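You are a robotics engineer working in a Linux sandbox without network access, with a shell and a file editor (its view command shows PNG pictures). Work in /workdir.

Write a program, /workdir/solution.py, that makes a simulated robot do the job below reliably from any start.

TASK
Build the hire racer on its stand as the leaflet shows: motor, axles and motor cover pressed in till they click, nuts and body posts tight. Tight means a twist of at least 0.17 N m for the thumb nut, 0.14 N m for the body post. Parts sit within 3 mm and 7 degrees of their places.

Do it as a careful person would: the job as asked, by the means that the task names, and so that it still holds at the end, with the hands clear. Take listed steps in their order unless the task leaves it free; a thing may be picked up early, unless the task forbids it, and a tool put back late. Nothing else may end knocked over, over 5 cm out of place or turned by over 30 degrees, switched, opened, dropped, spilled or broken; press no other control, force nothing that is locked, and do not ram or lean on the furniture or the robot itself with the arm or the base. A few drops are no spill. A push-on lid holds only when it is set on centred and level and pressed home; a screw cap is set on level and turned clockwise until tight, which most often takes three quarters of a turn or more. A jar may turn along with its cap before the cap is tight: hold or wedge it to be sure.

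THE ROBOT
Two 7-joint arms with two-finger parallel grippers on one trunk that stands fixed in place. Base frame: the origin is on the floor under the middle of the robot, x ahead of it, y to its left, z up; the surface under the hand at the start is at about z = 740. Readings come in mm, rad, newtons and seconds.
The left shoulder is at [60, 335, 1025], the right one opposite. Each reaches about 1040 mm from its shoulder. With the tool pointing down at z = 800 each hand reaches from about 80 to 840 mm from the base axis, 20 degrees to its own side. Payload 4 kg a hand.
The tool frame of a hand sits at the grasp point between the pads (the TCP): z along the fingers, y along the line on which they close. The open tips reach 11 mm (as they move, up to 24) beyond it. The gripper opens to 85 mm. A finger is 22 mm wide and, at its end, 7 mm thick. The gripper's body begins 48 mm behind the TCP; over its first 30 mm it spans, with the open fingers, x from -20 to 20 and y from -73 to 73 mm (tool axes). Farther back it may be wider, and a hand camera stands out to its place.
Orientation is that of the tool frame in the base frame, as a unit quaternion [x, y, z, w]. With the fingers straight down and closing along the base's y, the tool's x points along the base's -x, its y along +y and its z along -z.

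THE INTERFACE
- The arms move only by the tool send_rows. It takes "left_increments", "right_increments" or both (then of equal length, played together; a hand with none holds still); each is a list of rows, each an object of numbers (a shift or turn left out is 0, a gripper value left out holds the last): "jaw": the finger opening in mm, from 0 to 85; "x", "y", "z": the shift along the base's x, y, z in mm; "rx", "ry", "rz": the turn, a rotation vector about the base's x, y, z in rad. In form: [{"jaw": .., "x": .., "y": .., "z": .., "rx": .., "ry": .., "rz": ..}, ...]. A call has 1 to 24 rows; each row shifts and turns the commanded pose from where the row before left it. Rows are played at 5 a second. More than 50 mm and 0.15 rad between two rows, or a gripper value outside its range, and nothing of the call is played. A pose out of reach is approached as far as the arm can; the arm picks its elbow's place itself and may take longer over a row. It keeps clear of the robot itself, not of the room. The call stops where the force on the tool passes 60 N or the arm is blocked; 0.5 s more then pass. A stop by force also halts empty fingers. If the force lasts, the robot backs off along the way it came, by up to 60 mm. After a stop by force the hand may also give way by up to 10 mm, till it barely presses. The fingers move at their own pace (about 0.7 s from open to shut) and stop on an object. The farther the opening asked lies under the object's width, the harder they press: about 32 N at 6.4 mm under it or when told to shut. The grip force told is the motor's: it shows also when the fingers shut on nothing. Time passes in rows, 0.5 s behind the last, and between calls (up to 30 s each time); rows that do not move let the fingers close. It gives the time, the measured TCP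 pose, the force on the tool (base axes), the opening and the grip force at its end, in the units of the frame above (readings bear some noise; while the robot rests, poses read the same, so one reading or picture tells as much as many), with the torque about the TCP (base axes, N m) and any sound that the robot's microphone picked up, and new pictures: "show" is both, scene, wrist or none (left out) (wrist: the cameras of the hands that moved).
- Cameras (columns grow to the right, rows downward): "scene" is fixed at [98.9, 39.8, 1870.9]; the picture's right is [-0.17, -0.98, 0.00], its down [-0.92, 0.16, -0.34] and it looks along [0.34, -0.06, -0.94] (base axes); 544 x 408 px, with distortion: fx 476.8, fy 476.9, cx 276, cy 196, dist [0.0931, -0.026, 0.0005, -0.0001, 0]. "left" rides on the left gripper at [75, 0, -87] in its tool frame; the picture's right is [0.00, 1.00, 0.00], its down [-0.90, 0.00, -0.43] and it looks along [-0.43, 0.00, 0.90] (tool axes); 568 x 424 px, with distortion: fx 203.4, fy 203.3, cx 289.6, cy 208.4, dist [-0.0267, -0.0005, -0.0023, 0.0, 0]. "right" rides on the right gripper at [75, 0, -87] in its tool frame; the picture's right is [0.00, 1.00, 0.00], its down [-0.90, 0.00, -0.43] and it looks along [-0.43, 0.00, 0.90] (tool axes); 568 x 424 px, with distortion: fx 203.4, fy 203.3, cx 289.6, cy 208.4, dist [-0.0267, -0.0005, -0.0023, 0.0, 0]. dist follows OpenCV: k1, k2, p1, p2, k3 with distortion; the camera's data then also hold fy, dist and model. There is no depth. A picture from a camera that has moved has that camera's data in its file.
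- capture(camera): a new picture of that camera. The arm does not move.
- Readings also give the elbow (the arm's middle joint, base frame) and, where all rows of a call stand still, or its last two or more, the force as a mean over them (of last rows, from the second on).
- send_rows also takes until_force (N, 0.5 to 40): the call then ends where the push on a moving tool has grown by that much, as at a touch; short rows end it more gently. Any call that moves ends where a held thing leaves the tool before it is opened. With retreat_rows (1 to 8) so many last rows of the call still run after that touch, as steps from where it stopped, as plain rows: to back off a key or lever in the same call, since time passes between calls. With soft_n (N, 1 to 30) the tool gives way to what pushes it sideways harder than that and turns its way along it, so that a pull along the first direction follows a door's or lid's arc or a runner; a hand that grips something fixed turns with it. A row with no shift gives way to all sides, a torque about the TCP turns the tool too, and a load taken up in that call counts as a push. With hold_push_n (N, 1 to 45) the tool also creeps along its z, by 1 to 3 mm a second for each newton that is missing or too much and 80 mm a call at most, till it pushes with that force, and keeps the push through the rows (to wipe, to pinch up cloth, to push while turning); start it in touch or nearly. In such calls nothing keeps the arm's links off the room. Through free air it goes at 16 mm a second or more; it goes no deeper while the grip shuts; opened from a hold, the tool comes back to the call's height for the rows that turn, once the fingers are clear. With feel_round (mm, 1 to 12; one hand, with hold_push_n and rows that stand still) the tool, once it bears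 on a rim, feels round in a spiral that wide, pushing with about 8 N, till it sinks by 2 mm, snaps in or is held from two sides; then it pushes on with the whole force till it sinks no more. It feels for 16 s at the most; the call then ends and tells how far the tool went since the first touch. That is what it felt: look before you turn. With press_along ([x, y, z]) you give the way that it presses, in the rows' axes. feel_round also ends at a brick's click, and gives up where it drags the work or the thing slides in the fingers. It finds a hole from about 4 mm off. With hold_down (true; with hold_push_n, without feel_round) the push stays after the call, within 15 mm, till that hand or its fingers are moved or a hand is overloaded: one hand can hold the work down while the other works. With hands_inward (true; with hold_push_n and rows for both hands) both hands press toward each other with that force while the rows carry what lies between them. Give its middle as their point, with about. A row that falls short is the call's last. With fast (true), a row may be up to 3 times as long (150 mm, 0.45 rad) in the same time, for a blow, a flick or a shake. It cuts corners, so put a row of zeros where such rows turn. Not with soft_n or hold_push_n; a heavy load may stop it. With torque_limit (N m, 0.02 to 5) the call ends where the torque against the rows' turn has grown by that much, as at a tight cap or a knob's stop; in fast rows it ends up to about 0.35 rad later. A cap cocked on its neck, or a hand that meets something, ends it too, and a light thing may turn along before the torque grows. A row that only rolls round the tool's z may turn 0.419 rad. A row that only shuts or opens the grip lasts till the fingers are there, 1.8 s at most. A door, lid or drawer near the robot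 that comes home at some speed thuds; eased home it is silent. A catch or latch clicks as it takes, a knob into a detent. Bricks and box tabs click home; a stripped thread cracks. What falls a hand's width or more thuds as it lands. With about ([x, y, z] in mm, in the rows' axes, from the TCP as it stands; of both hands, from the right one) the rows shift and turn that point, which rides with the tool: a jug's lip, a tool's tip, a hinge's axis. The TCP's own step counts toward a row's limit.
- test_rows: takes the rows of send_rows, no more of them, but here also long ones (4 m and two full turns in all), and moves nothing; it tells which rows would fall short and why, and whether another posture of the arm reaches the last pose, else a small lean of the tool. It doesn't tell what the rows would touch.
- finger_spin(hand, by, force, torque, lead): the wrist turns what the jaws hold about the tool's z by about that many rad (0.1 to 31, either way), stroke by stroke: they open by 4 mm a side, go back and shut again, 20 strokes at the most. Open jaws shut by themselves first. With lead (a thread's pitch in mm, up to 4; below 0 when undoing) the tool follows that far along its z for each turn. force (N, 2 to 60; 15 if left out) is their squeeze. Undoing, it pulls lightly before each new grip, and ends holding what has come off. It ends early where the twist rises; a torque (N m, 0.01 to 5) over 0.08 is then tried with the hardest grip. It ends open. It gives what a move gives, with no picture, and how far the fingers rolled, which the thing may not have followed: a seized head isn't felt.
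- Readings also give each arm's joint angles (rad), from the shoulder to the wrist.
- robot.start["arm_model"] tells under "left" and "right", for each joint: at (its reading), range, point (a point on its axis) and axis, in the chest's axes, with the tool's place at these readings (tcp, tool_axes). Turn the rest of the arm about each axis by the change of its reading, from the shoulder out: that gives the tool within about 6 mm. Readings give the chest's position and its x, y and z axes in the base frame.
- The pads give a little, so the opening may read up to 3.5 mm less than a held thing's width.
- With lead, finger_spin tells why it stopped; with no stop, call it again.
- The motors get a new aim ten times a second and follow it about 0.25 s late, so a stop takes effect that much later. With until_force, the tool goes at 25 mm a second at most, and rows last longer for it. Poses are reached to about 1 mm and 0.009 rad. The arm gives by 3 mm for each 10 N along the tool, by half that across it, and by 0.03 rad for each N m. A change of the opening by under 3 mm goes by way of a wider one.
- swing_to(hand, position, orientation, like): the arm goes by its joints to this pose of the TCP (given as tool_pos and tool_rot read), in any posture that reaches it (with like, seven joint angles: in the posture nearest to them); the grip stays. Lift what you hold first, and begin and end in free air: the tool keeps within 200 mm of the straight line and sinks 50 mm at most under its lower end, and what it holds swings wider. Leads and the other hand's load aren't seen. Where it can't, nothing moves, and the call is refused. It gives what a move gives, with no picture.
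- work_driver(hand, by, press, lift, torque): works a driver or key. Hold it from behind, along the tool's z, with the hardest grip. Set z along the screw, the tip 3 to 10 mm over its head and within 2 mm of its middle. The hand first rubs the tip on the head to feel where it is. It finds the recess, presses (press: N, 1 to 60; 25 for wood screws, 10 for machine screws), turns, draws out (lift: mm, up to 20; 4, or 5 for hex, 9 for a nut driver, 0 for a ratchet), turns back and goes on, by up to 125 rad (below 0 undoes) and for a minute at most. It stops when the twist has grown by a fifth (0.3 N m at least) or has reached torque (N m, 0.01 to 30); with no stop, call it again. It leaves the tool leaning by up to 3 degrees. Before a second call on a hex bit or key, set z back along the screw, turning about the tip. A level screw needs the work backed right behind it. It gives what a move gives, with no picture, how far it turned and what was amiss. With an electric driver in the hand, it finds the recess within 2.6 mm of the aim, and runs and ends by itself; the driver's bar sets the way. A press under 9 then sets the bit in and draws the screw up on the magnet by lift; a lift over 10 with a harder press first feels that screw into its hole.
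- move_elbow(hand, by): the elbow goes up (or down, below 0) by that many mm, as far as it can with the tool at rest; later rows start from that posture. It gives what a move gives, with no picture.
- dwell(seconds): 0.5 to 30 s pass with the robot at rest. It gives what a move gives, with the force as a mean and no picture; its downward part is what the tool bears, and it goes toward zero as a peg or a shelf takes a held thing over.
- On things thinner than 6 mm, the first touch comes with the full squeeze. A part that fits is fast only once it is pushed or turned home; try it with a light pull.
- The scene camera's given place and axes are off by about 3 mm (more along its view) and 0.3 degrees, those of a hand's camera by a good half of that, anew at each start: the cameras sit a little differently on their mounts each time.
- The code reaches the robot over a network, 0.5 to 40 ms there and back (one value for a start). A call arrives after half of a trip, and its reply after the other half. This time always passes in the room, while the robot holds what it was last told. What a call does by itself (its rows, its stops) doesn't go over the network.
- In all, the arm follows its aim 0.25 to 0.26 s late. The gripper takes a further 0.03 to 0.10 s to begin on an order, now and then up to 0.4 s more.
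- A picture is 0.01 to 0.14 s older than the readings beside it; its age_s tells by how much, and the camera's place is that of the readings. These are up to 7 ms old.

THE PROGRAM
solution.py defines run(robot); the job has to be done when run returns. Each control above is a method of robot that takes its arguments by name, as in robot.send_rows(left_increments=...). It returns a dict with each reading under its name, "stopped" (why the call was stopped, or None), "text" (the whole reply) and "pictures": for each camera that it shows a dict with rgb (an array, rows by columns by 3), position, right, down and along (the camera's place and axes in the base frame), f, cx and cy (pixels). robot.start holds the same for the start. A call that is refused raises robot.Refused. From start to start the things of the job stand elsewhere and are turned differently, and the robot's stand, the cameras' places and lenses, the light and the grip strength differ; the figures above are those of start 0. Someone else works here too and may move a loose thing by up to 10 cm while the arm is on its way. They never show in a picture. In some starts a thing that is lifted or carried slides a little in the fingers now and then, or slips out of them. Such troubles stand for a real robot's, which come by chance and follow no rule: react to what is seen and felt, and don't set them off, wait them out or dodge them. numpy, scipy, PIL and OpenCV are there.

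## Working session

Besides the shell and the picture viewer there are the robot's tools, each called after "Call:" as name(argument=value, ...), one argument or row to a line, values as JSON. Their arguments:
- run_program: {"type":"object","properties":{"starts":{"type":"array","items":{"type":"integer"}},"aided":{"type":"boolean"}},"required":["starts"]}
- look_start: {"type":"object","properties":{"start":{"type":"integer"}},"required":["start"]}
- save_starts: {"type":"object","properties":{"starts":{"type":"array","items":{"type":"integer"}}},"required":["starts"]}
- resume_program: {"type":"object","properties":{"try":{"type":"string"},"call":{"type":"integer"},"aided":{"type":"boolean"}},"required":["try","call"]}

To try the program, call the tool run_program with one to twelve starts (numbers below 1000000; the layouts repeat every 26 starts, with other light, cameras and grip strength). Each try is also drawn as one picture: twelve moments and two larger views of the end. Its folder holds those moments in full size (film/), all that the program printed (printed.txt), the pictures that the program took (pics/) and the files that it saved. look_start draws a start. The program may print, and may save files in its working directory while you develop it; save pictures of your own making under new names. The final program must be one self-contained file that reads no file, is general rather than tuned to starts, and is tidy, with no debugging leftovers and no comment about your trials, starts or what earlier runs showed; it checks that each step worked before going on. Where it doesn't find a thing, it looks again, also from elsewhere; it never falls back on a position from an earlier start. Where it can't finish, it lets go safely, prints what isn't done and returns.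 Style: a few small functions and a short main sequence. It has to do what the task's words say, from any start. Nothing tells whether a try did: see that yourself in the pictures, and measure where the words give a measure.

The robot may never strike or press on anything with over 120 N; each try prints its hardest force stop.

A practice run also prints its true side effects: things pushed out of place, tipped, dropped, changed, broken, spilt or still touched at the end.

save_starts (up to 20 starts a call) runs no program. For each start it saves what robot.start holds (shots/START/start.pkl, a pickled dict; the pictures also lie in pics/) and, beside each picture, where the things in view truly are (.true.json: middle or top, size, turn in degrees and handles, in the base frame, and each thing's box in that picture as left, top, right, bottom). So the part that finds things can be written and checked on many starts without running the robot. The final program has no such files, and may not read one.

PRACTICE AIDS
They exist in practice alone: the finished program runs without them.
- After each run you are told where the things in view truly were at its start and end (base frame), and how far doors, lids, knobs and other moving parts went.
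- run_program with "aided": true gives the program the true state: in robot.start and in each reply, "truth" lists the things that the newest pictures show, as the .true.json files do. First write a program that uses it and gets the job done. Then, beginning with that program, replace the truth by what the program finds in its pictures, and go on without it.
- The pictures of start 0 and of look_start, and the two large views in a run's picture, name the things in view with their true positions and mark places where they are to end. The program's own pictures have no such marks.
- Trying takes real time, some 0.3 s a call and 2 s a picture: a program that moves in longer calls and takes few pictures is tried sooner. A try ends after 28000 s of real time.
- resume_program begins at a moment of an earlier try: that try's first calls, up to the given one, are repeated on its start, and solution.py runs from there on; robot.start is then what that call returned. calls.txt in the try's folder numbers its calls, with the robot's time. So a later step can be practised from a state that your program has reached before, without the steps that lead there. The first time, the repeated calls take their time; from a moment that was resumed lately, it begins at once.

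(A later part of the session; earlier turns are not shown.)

```bash
cd /workdir && cat src/25_kit.py src/dbg.py src/dbg_run.py ed.py; nproc; ls runs
```

```text
# ---------------------------------------------------------------- the kit (car axes: x forward, y left, z up)

CARBON, WOOD, BLUE = (0.33, 0.33, 0.36), (0.95, 0.78, 0.55), (0.18, 0.42, 0.90)
GREY, STEEL, WHITE = (0.62, 0.62, 0.64), (0.68, 0.69, 0.71), (1.10, 1.10, 1.10)
DARK, TYRE, BLACK = (0.26, 0.27, 0.29), (0.22, 0.23, 0.25), (0.12, 0.12, 0.12)
SLATE, PALE, BRASS = (0.38, 0.39, 0.42), (0.80, 0.80, 0.80), (0.75, 0.58, 0.22)
RED, ORANGE, YELLOW = (0.95, 0.28, 0.22), (1.05, 0.51, 0.22), (0.95, 0.79, 0.30)
GREEN, TEAL, PURPLE = (0.42, 0.74, 0.30), (0.28, 0.62, 0.64), (0.48, 0.34, 0.66)
DECK, PLANK = 33.0, 8.0
SIDES = (1, -1)


def mirrored(half):
    return half + [(x, -y) for x, y in half[::-1]]


def rounded(dx, dy):
    return mirrored([(-dx / 2, dy / 2 - 2), (2 - dx / 2, dy / 2), (dx / 2 - 2, dy / 2), (dx / 2, dy / 2 - 2)])


def hole(x, y, diameter, z, colour):
    return rod(x, y, diameter, z, z + 0.02, colour)


def casing(dx, dy, height, colour):
    """A box that narrows to its foot."""
    foot, body = block(0, 0, dx - 3, dy - 3, 0, height, colour), block(0, 0, dx, dy, 5, height - 0.7, colour)
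    return [Solid(foot.low, body.low, colour), body]


def chassis_solids():
    plates = ([(-165, 31), (-90, 31)], [(-90, 31), (-74, 66), (-26, 66), (-16, 56)], [(-16, 56), (81, 56), (92, 35)],
              [(92, 35), (126, 35)], [(126, 35), (134, 49), (165, 41)])
    solids = [prism(mirrored(half), DECK - 3, DECK, CARBON) for half in plates]
    solids += [block(-110, 0, 20, 44, DECK, DECK + 0.6, GREY),
               rod(60, -43, 13, DECK, 50.5, GREY), hole(60, -43, 5.7, 50.5, BLACK)]
    for s in SIDES:
        walls = [(-163, -154.5, 71.5), (-154.5, -139.5, 46.3)]
        walls += [(-139.5, -92, 71.5)] if s > 0 else [(-139.5, -113.7, 71.5), (-113.7, -106.3, 47.7), (-106.3, -92, 71.5)]
        solids += [block((a + b) / 2, s * 29.1, b - a, 3.9, DECK, top, BLUE) for a, b, top in walls]
        solids += [block(-110 + t * 20.4, s * 19, 2.5, 10, DECK, 53.6, GREY) for t in SIDES]
        solids += [rod(-127, s * 29.2, 4, 71.5, 77.7, STEEL), rod(148, s * 30, 6, DECK, 62.5, STEEL),
                   rod(-50, s * 59.5, 8.4, DECK, 56, BLUE), rod(-50, s * 59.5, 5, 56, 74, STEEL),
                   rod(108, s * 24, 10.6, DECK, 45, BLUE), rod(108, s * 24, 5, 45, 59.8, STEEL)]
    for x, y, dx, dy, arm in ((-50, 0, 48, 97, 7), (16, 29, 37, 33, 7), (16, -31, 35, 25, 6.5),
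                              (62, 43, 22, 17, 4.5), (72, 0, 21, 41, 6.5)):
        for s, t in itertools.product(SIDES, SIDES):
            solids += [block(x + s * (dx + 3) / 2, y + t * (dy - arm) / 2, 3, arm, DECK, 40.3, GREY),
                       block(x + s * (dx - arm) / 2, y + t * (dy + 3) / 2, arm, 3, DECK, 40.3, GREY)]
    return solids


def wheels(diameter, inner, outer):
    return [solid for s in SIDES for solid in (roller(diameter, s * inner, s * outer, TYRE),
                                               roller(40, s * (inner - 0.02), s * (outer + 0.02), (0.45, 0.45, 0.44)))]


CHASSIS = Shape(chassis_solids(), 2.0)
STAND = Shape([block(0, 0, 356, 86, 0, PLANK, WOOD)] + [block(32, s * 60.5, 88, 8, 0, DECK + 0.5, WOOD) for s in SIDES]
              + [block(s * 169.5, 0, 8, 48, PLANK, DECK - 0.5, WOOD) for s in SIDES], 2.0)
LEAN = np.radians(28)
LEAFLET = Shape([Solid(*(np.array([(0, y, 0), (305 * np.sin(LEAN), y, 305 * np.cos(LEAN)), (170, y, 0)])
                         for y in (-212, 212)), WHITE)], 4.0)

# period: the turn after which a part is the same; pinches: (closing line, width, point between the pads);
# catch: for a part that clicks, the height over its seat below which it lies in the mouth of its catch
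Part = namedtuple("Part", "name shape period pinches catch")
ALONG, ACROSS = EX, EY


def part(name, period, solids, pinches=(), catch=None):
    return Part(name, Shape(solids), period, pinches, catch)


JIG = part("chassis on its stand", WHOLE, STAND.solids + CHASSIS.solids)
SOCKET = pose((-78, 0, PLANK))
RACK = part("rack", WHOLE, [block(0, 0, 178, 48, 0, PLANK, WOOD), rod(0, 0, 13, 0, 18, (0.7, 0.56, 0.38)).moved(SOCKET)])
BATTERY = part("battery", HALF, casing(47, 96, 25, (0.50, 0.52, 0.57)), [(ALONG, 47, (0, y, 15)) for y in (0, 15, -15)])
MOTOR = part("motor", WHOLE,
             [roller(35.5, s * 16.3, s * 26, (0.18, 0.19, 0.24)) for s in SIDES]
             + [roller(35.4, -16.3, 16.3, STEEL), roller(4, -37.5, -26, GREY), roller(19, -44.5, -37.5, BRASS)],
             [(ALONG, 35.5, (0, y, -3)) for y in (0, -12, 10)], catch=24)
REAR_AXLE = part("rear axle", WHOLE,
                 wheels(55, 55.2, 98.5) + [roller(12, -13.8, 13.8, BLUE), roller(5.6, -55, 55, TYRE), roller(52.6, -44, -38, PALE)]
                 + [roller(12.5, s * 26.4, s * 31.8, STEEL) for s in SIDES] + [roller(16.5, s * 31.8, s * 34.6, BLUE) for s in SIDES],
                 [(ALONG, 12, (0, 0, -2))], catch=18.5)
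COVER = part("motor cover", HALF,
             [prism(rounded(62, 71), 0, 3, BLUE), block(0, 0, 26, 14, 3, 16, BLUE)] + [hole(0, s * 29.3, 4.6, 3, GREY) for s in SIDES],
             [(ACROSS, 16, (0, 0, 9.5)), (ALONG, 26, (0, 0, 9.5))], catch=4.5)
RECEIVER = part("receiver", HALF, casing(34, 24, 16, TEAL), [(ALONG, 34, (0, 0, 13.5)), (ACROSS, 24, (0, 0, 10))])
CONTROLLER = part("speed controller", HALF, casing(36, 32, 20, (0.92, 0.36, 0.35)), [(ALONG, 36, (0, 0, 14)), (ACROSS, 32, (0, 0, 14))])
TRANSPONDER = part("transponder", HALF, casing(21, 16, 15, YELLOW), [(ACROSS, 16, (0, 0, 13.5)), (ALONG, 21, (0, 0, 9))])
SERVO = part("servo", WHOLE, casing(20, 40, 26, PURPLE) + [rod(0, -9, 18.6, 28, 32, WHITE)],
             [(ALONG, 20, (0, 0, 17)), (ACROSS, 40, (0, 0, 17))])
BRACE = part("battery brace", HALF,
             [prism(rounded(18, 136), 0, 4, SLATE), block(0, 0, 12, 46, 4, 14, SLATE)] + [hole(0, s * 59.6, 6, 4, GREY) for s in SIDES],
             [(ALONG, 12, (0, y, 10)) for y in (0, 10, -10, 20, -20)] + [(ACROSS, 46, (0, 0, 10))])
NUT = part("thumb nut", ROUND, [rod(0, 0, 23.6, 3, 14, RED), rod(0, 0, 14, 0, 3, RED), hole(0, 0, 5.2, 14, (0.35, 0.05, 0.05))],
           [(ACROSS, 24, (0, 0, 9.5))])
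FRONT_AXLE = part("front axle", HALF,
                  wheels(51, 70, 96.3) + [block(0, 0, 16, 132, -5.8, 5.8, (0.70, 0.72, 0.79))]
                  + [hole(0, s * 24, 5.6, 5.8, DARK) for s in SIDES],
                  [(ALONG, 16, (0, y, 0)) for y in (0, 15, -15)] + [(UP, 11.6, (0, 0, 0))], catch=10)
BUMPER = part("bumper", WHOLE,
              [prism(mirrored([(-18, 64), (6, 64), (17.3, 50), (23.5, 24)]), 0, 20, ORANGE)]
              + [hole(0, s * 30, 7, 20, (0.45, 0.14, 0.02)) for s in SIDES],
              [(ALONG, 41.5, (2.75, y, 15.5)) for y in (0, 15, -15)])
POST = part("body post", ROUND, [rod(0, 0, 19.4, 0, 18, DARK), rod(0, 0, 7, 18, 62, DARK), rod(0, 0, 18.8, 48, 50, DARK)],
            [(ACROSS, 19.4, (0, 0, z)) for z in (9.5, 14)])
AERIAL = part("aerial", ROUND, [rod(0, 0, 4.6, 0, 98, GREEN), rod(0, 0, 6, 98, 110, BLACK)], [(ACROSS, 4.6, (0, 0, 60))])
AERIAL_SLIDE = 28.0  # how far it can slide in the fingers till its cap stops it

# the biggest things first, as they are sought in this order
KIT = (REAR_AXLE, FRONT_AXLE, BATTERY, BUMPER, COVER, MOTOR, BRACE, CONTROLLER, SERVO, RECEIVER, TRANSPONDER,
       NUT, NUT, POST, POST, AERIAL)
LABELLED = (BATTERY, CONTROLLER, SERVO, RECEIVER, TRANSPONDER)


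def pad(width):
    """The place between the pads, 5 mm behind their tips, in the tool frame; the tips advance as the fingers close."""
    return pose((0, 0, np.sqrt(57.5 ** 2 - (width / 2 - 5.5) ** 2) - 38))


@functools.lru_cache(maxsize=None)
def gripper(width):
    """The hand with its camera and wrist, in the tool frame."""
    tip, y = pad(width)[2, 3] + 5, width / 2
    solids = [block(0, 0, 74, 84, -135, -62, BLACK), block(0, 0, 40, 60, -62, -48, BLACK),
              block(72, 0, 72, 56, -130, -74, BLACK), rod(0, 0, 96, -360, -135, BLACK)]
    for s in SIDES:
        finger = block(0, s * (y + 3.5), 22, 7, tip - 38, tip, BLACK)
        back = block(0, s * (y + 8), 15, 2, tip - 20, tip - 8, BLACK)
        heel = block(0, s * (y + 15), 27, 28, tip - 56, tip - 42, BLACK)
        knuckle = block(0, s * (32 + y / 5), 40, 62, -95, -78, BLACK)
        solids += [finger, Solid(heel.high, back.high, BLACK), heel, Solid(knuckle.high, heel.low, BLACK)]
    return Shape(solids, 4.0)


# ---- development only
import pickle, time, traceback, os, builtins
LOG = open("log.txt", "w")
def log(*a): builtins.print(*a, file=LOG, flush=True)
def fmt(a): return "[" + " ".join(f"{v:.1f}" for v in np.r_[a[:3, 3], np.degrees(Rotation.from_matrix(a[:3, :3]).as_rotvec())]) + "]"
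def tfmt(a): return "[" + " ".join(f"{v:.1f}" for v in np.r_[a[:3, 3], np.degrees(yaw_of(a @ DOWN)), np.degrees(np.arccos(min(1, -a[2, 2])))]) + "]"
NAMES = {id(p.shape): p.name for p in KIT + (RACK, JIG)}; NAMES[id(CHASSIS)] = "chassis"
SHOTS, G = [], dict(call=0, t=0, truth=[], quiet=0, bench=None, tag="")
SKIP = ("_tool_pos", "_tool_rot", "_contact_force", "_moment", "_gripper_", "_joint angles", "_elbow", "chest ", "t: ", "joints allow", "_mean force", "truth")

class Spy:
    def __init__(self, robot):
        self.robot, self.start, self.Refused = robot, robot.start, robot.Refused
    def __getattr__(self, name):
        def call(**k):
            G["call"] += 1
            r = getattr(self.robot, name)(**k)
            G["t"] = r.get("t", G["t"])
            if r.get("truth"): G["truth"] = r["truth"]
            if name != "capture":
                s = k.get("hand") or ("left" if "left_increments" in k else "right")
                rows = k.get(s + "_increments", [])
                opts = {a: b for a, b in k.items() if "increments" not in a and a not in ("hand", "like", "orientation", "press_along")}
                extra = " | ".join(l for l in r["text"].split("\n") if not any(x in l[:24] for x in SKIP)).split("; the commanded pose now")[0]
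                at = pose(r[s + "_tool_pos"], Rotation.from_quat(r[s + "_tool_rot"]).as_matrix())
                total = [round(sum(row.get(a, 0) for row in rows), 1 if len(a) == 1 else 2) for a in ("x", "y", "z", "rz")]
                jaw = [row["jaw"] for row in rows if "jaw" in row]
                log(f"    . {G['call']} t={G['t']:.0f} {s[0]} {name if not rows else str(len(rows)) + 'r'} {total} {jaw or ''} {opts or ''} -> {tfmt(at)} F={r[s+'_contact_force']} M={r[s+'_moment']} w={r[s+'_gripper_width']} g={r[s+'_gripper_force']} q7={r[s+'_joint angles'][6]:.2f} {extra[:300]}".replace(", ", " "))
            return r
        return call

_look = Hand.look
def _look2(self):
    v = _look(self)
    SHOTS.append(dict(call=G["call"], at=v.at.copy(), tool=v.tool, lens=v.lens, dist=v.dist, width=self.width, side=self.side, t=G["t"], tag=G["tag"], truth=G["truth"],
                      held=self.hold and (self.hold.thing.part.name, self.hold.at.copy()), car=G["bench"] and G["bench"].car))
    log(f"    look {len(SHOTS) - 1} call {G['call']}")
    return v
Hand.look = _look2

TRUE = {"battery": ("short battery", 0), "servo": ("steering servo", 180), "speed controller": ("speed controller", 0), "receiver": ("radio receiver", 0),
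        "transponder": ("lap transponder", 0), "battery brace": ("battery brace", 90), "bumper": ("foam bumper", -90), "aerial": ("aerial tube", 0),
        "motor": ("electric motor", 180), "rear axle": ("rear axle", 180), "front axle": ("front axle", 0), "motor cover": ("motor cover", 0),
        "thumb nut": ("thumb nut", 0), "body post": ("body post", 0)}
def err(part, at):
    T = G["truth"]; T = T.get("things", []) if isinstance(T, dict) else T
    T = [t for t in T if t["name"] == TRUE[part.name][0]]
    if not T: return "truth:none"
    c = apply(at, part.shape.middle)
    t = min(T, key=lambda t: np.linalg.norm(c - t["centre"]))
    yaw = np.degrees(wrap(yaw_of(at) - np.radians(t["yaw"] + TRUE[part.name][1]), part.period)) if part.period > 1 else 0
    return f"err={np.round(c - t['centre'], 1).tolist()} yaw {yaw:.1f} truetilt {t['tilt']}".replace(", ", " ")

def hook(name, after=None, quiet=False, before=None):
    f = globals()[name]
    def g(*a, **k):
        state = before(*a, **k) if before else None
        G["quiet"] += quiet; t0 = time.process_time()
        try: r = f(*a, **k)
        finally: G["quiet"] -= quiet
        if after:
            text = after(r, state, *a, **k)
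            if text: log(f"  {name} ({time.process_time() - t0:.1f}s): {text}")
        return r
    globals()[name] = g

def plain(bench):
    return dict(car=bench.car, leaflet=bench.leaflet, table=bench.table.solids[0].low, strangers=[x.solids[0].low for x, _ in bench.strangers],
                fixed=[at for _, at in bench.fixed], built=[(NAMES[id(s)], at) for s, at in bench.built], hand=bench.hands.index(bench.hand),
                things=[(t.part.name, t.at, t.sure) for t in bench.things], mounts=[h.mount for h in bench.hands], ats=[h.at for h in bench.hands], call=G["call"])
def record(bench, thing, seat):
    bench.things.remove(thing); bench.built.append((thing.part.shape, seat))
def restore(bench, d):
    parts = {p.name: p for p in KIT}
    bench.car, bench.leaflet = d["car"], d["leaflet"]
    bench.table = Shape([prism(d["table"][:, :2], TABLE - 1, TABLE, BARE)], 100)
    bench.strangers = [(Shape([prism(o[:, :2], TABLE, TABLE + 80, GREY)], 4.0), np.eye(4)) for o in d["strangers"]]
    bench.fixed = list(zip((STAND, RACK.shape), d["fixed"])); bench.built = [(parts[n].shape, at) for n, at in d["built"]]
    bench.hand = bench.hands[d["hand"]]; bench.things = []
    for n, at, sure in d["things"]:
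        t = Thing(parts[n]); t.at, t.sure = at, sure; bench.things.append(t)
    for h, m in zip(bench.hands, d["mounts"]): h.mount = m; h.table_side = max(500, *(h.sign * bench.table.corners[:, 1]))

RESUME = None
STOP_AT = None
TORQUE_TEST = True
class Stop(Exception): pass
STATES = {}
def dump(): pickle.dump(dict(shots=SHOTS, states=STATES), open("shots.pkl", "wb"))
def gfmt(g): return g and f"{g.hand.side} tool {tfmt(g.tool)} wrist {g.hand.wrist(g.tool):.1f} w {g.width} open {g.opening} end {fmt(g.end)}"
hook("fit", lambda r, s, views, shape, at, *a, **k: not G["quiet"] and f"{NAMES.get(id(shape), 'seen')} share {r[1]:.2f} moved {fmt(inverse(at) @ r[0])}")
hook("take_stock", lambda r, s, b, w: f"car {fmt(b.car)} leaflet {fmt(b.leaflet)} rack {fmt(b.fixed[1][1])} strangers {[x.middle[:2].round().tolist() for x, _ in b.strangers]}\n    "
     + "\n    ".join(f"{t.part.name} {t.sure and fmt(t.at)}" for t in b.things), True)
hook("calibrate", lambda r, s, b, h, e: f"{h.side} mount {fmt(inverse(MOUNT) @ h.mount)} car {fmt(b.car)}")
hook("seek", lambda r, s, b, t: f"{t.part.name} {fmt(t.at)} {err(t.part, t.at)}", True)
hook("confirm", lambda r, s, b, g: f"{r} {g.thing.part.name} {fmt(g.thing.at)} {err(g.thing.part, g.thing.at)}")
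hook("pick_up", lambda r, s, b, g: f"width {g.hand.width} marks {np.isfinite(g.hand.hold.seen.marks[:, 0]).sum()}", before=lambda b, g: log("  GRASP", gfmt(g)))
hook("follow_slide", lambda r, s, hold, view, o: f"moved {fmt(inverse(s) @ hold.at)} {err(hold.thing.part, view.tool @ hold.at)}", before=lambda hold, *a: hold.at)
hook("follow_car", lambda r, s, b, *a: fmt(b.car))
hook("is_seated", lambda r, s, b, h, part, tool, seat, *a: f"{r} seat {err(part, b.car @ seat)}")
hook("off_seat", lambda r, s, *a: str(np.round(r, 1)))
hook("holds_fast", lambda r, s, h, w: f"{r} load {h.load} weight {w}")
hook("plan_aside", lambda r, s, *a: gfmt(r))
hook("recover", before=lambda b: log("  RECOVER", b.hand.hold and b.hand.hold.thing.part.name))
_init = Trouble.__init__
def _trouble(self, text):
    _init(self, text); log(f"TROUBLE t={G['t']:.0f} call {G['call']}: {text}")
Trouble.__init__ = _trouble
def _step(bench, action, part, place, *more):
    k = len(STATES) + (RESUME[1] if RESUME else 0)
    STATES[k] = plain(bench); G["tag"] = f"{k} {part.name}"; dump()
    if k == STOP_AT: raise Stop
    log(f"STEP {k} {action.__name__} {part.name} t={G['t']:.0f} call {G['call']} cpu {time.process_time():.0f}")
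hook("persist", before=_step)
_persist, COUNT = persist, itertools.count()
def persist(*a):
    if not RESUME or next(COUNT) >= RESUME[1]: _persist(*a)
_ready = get_ready
def get_ready(bench):
    G["bench"] = bench
    if not RESUME: return _ready(bench)
    d = pickle.load(open(f"/workdir/runs/{RESUME[0]}/shots.pkl", "rb"))["states"][RESUME[1]]
    restore(bench, d); G["call"] = d["call"]
def torque_test(bench):
    for part, place, t in ((NUT, NEAR_NUT, .18), (NUT, FAR_NUT, .18), (POST, NEAR_POST, .15), (POST, FAR_POST, .15)):
        hand = min(bench.hands, key=lambda hand: hand.strain(wound_back(bench, hand, part, place)) + (hand is not bench.hand))
        start = wound_back(bench, hand, part, place)
        reach_in(bench, hand, hand.upright(start[:3, 3], 0), part.pinches[0][1] + 12)
        hand.jaw(0); a = yaw_of(hand.at @ DOWN)
        stopped = hand.turn(.46, .02, torque_limit=t)
        log(f"TORQUE {part.name} {place} turned {wrap(a - yaw_of(hand.at @ DOWN)):.2f} {stopped}")
        let_go(bench, hand)
    stand_clear(bench)
_run = run
def run(robot):
    try:
        _run(Spy(robot))
        if TORQUE_TEST and not G["bench"].things: torque_test(G["bench"])
    except Stop: pass
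    except Exception:
        log("CRASH " + traceback.format_exc()); print(traceback.format_exc()[-600:])
    log(f"END t={G['t']:.0f} call {G['call']} cpu {time.process_time():.0f}"); dump()
def sub(p,*pairs):
    p='/workdir/src/'+p if '/' not in p else p
    s=open(p).read()
    for a,b in zip(pairs[::2],pairs[1::2]):
        assert a in s,(p,a)
        s=s.replace(a,b)
    open(p,'w').write(s)
def between(p,a,b,new):
    p='/workdir/src/'+p if '/' not in p else p
    s=open(p).read(); i=s.index(a); j=s.index(b,i) if b else len(s)
    open(p,'w').write(s[:i]+new+s[j:])
2
002_start1
004_start0
005_start0
006_start0
007_start0
008_start0
009_start0
009_start1
009_start10
009_start11
009_start2
009_start3
009_start4
009_start5
009_start6
009_start7
009_start8
009_start9
010_start0
010_start26
010_start52
011_start0
012_start0
013_start0
014_start0
015_start0
015_start13
015_start14
015_start2
016_start2
017_start38
017_start39
017_start40
017_start41
017_start42
017_start43
017_start44
017_start45
017_start46
017_start47
017_start48
017_start49
018_start65
018_start66
018_start69
018_start76
019_start64
019_start73
019_start74
019_start91
020_start64
020_start73
020_start74
020_start91
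021_start117
021_start118
021_start120
021_start121
022_start122
022_start123
022_start124
022_start126
023_start126
023_start145
023_start146
023_start154
024_start134
024_start137
024_start142
024_start155
025_start200
025_start201
025_start202
025_start203
026_start209
026_start211
026_start212
026_start215
```

```bash
cd /workdir && for d in runs/01[5-9]* runs/02*; do f=$d/log.txt; [ -f $f ] && echo $d $(grep -o ' g=[0-9.]*' $f | cut -d= -f2 | sort -n | tail -1) $(grep -c '^STEP' $f); done; cat exp4.py | head -40; cat lg.sh
```

```text
runs/015_start0 0.2 0
runs/015_start13 0.1 0
runs/015_start14 0.0 0
runs/015_start2 0.1 0
runs/016_start2 39.6 21
runs/017_start38 0.2 0
runs/017_start39 0.2 0
runs/017_start40 0.2 0
runs/017_start41 0.2 0
runs/017_start42 0.2 0
runs/017_start43 0.2 0
runs/017_start44 0.2 0
runs/017_start45 0.2 0
runs/017_start46 0.2 0
runs/017_start47 0.2 0
runs/017_start48 0.2 0
runs/017_start49 0.2 0
runs/018_start65 22.7 21
runs/018_start66 29.6 17
runs/018_start69 33.6 3
runs/018_start76 27.6 21
runs/019_start64 32.4 0
runs/019_start73 23.6 0
runs/019_start74 42.6 0
runs/019_start91 27.6 0
runs/020_start64 32.5 0
runs/020_start73 25.6 0
runs/020_start74 42.5 0
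runs/020_start91 27.6 0
runs/021_start117 22.5 22
runs/021_start118 22.0 22
runs/021_start120 28.7 7
runs/021_start121 24.5 22
runs/022_start122 41.7 0
runs/022_start123 26.5 0
runs/022_start124 24.7 0
runs/022_start126 41.4 0
runs/023_start126 41.6 23
runs/023_start145 25.6 23
runs/023_start146 37.6 23
runs/023_start154 36.6 23
runs/024_start134 42.7 16
runs/024_start137 25.7 16
runs/024_start142 43.7 16
runs/024_start155 26.5 16
runs/025_start200 35.2 6
runs/025_start201 30.2 6
runs/025_start202 39.5 4
runs/025_start203 41.4 8
runs/026_start209 26.5 10
runs/026_start211 20.7 11
runs/026_start212 28.6 22
runs/026_start215 31.6 22

def true_yaw(bench, hand, part, place):
    hand.look(); T = G["truth"]; T = T.get("things", []) if isinstance(T, dict) else T
    c = apply(bench.car, place)
    T = [t for t in T if t["name"] == part.name]
    t = min(T, key=lambda t: np.linalg.norm(c[:2] - t["centre"][:2]))
    return t["yaw"], t["centre"][2]
def curve(bench, part, place, limits, step):
    hand = min(bench.hands, key=lambda hand: hand.strain(wound_back(bench, hand, part, place)) + (hand is not bench.hand))
    start = wound_back(bench, hand, part, place); w = part.pinches[0][1]
    reach_in(bench, hand, start, w + 12)
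    hand.jaw(0); y0, z = true_yaw(bench, hand, part, place); slips = 0
    for L in limits:
        if hand.sign * hand.wrist(hand.at) > 1.7:
            hand.jaw(w + 9); hand.turn(-WRIST_RANGE - hand.sign * (hand.roll + wrap(hand.wrist(hand.at) - hand.roll))); hand.settle(start, 1.2); hand.jaw(0)
        a = yaw_of(hand.at @ DOWN)
        stopped = hand.turn(23.5 * step, step, torque_limit=L)
        y, z = true_yaw(bench, hand, part, place)
        log(f"CURVE {part.name} L={L} step {step} hand {np.degrees(wrap(a - yaw_of(hand.at @ DOWN))):.1f} true {np.degrees(wrap(np.radians(y0 - y))):.0f} z {z} {'stop' if stopped else 'NO STOP'}")
        y0 = y
    let_go(bench, hand)
def snug(bench, part, place):
    hand = min(bench.hands, key=lambda hand: hand.strain(wound_back(bench, hand, part, place)) + (hand is not bench.hand))
    reach_in(bench, hand, wound_back(bench, hand, part, place), part.pinches[0][1] + 12)
    run_down(bench, hand, part, place, 3); let_go(bench, hand)
def run(robot):
    robot = Spy(robot); bench = G["bench"] = Bench(robot)
    get_ready(bench)
    try:
        if bench.car[1, 3] > 0:
            for s in STEPS:
                if s[1] in (BATTERY, BRACE) or s[0] is start_thread and s[1] is NUT: persist(bench, *s)
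            tighten(bench, NUT, FAR_NUT, NUT_TORQUE)
            snug(bench, NUT, NEAR_NUT)
            curve(bench, NUT, NEAR_NUT, (.08, .08, .1, .1, .12, .12, .14, .16, .18, .18, .2, .22, .22, .22, .17, .25, .28), .04)
            curve(bench, NUT, FAR_NUT, (.1, .13, .15, .17, .19, .21, .23, .25, .28, .31, .35, .4, .45, .5, .6, .7), .02)
        else:
            for s in STEPS:
                if s[1] is BUMPER or s[0] is start_thread and s[1] is POST: persist(bench, *s)
            tighten(bench, POST, FAR_POST, POST_TORQUE)
#!/bin/bash
# lg.sh run step [step_end] : compact log
awk -v a="^STEP $2 " -v b="^STEP ${3:-$(($2+1))} " '$0~a{f=1} $0~b{f=0} f' runs/$1/log.txt | grep -v "^    l" | sed 's/ M=\[[^]]*\]//; s/stopped in row/STOP/; s/(right hand)//; s/(left hand)//; s/: the force on the tool changed.*//; s/ q7=[^ ]*//; s/ ([0-9.]*s)//; s/^ *\.* *//; s/  */ /g; s/until_force/uf/; s/hold_push_n/push/; s/torque_limit/tl/'"; s/'//g" | cut -c1-190
```

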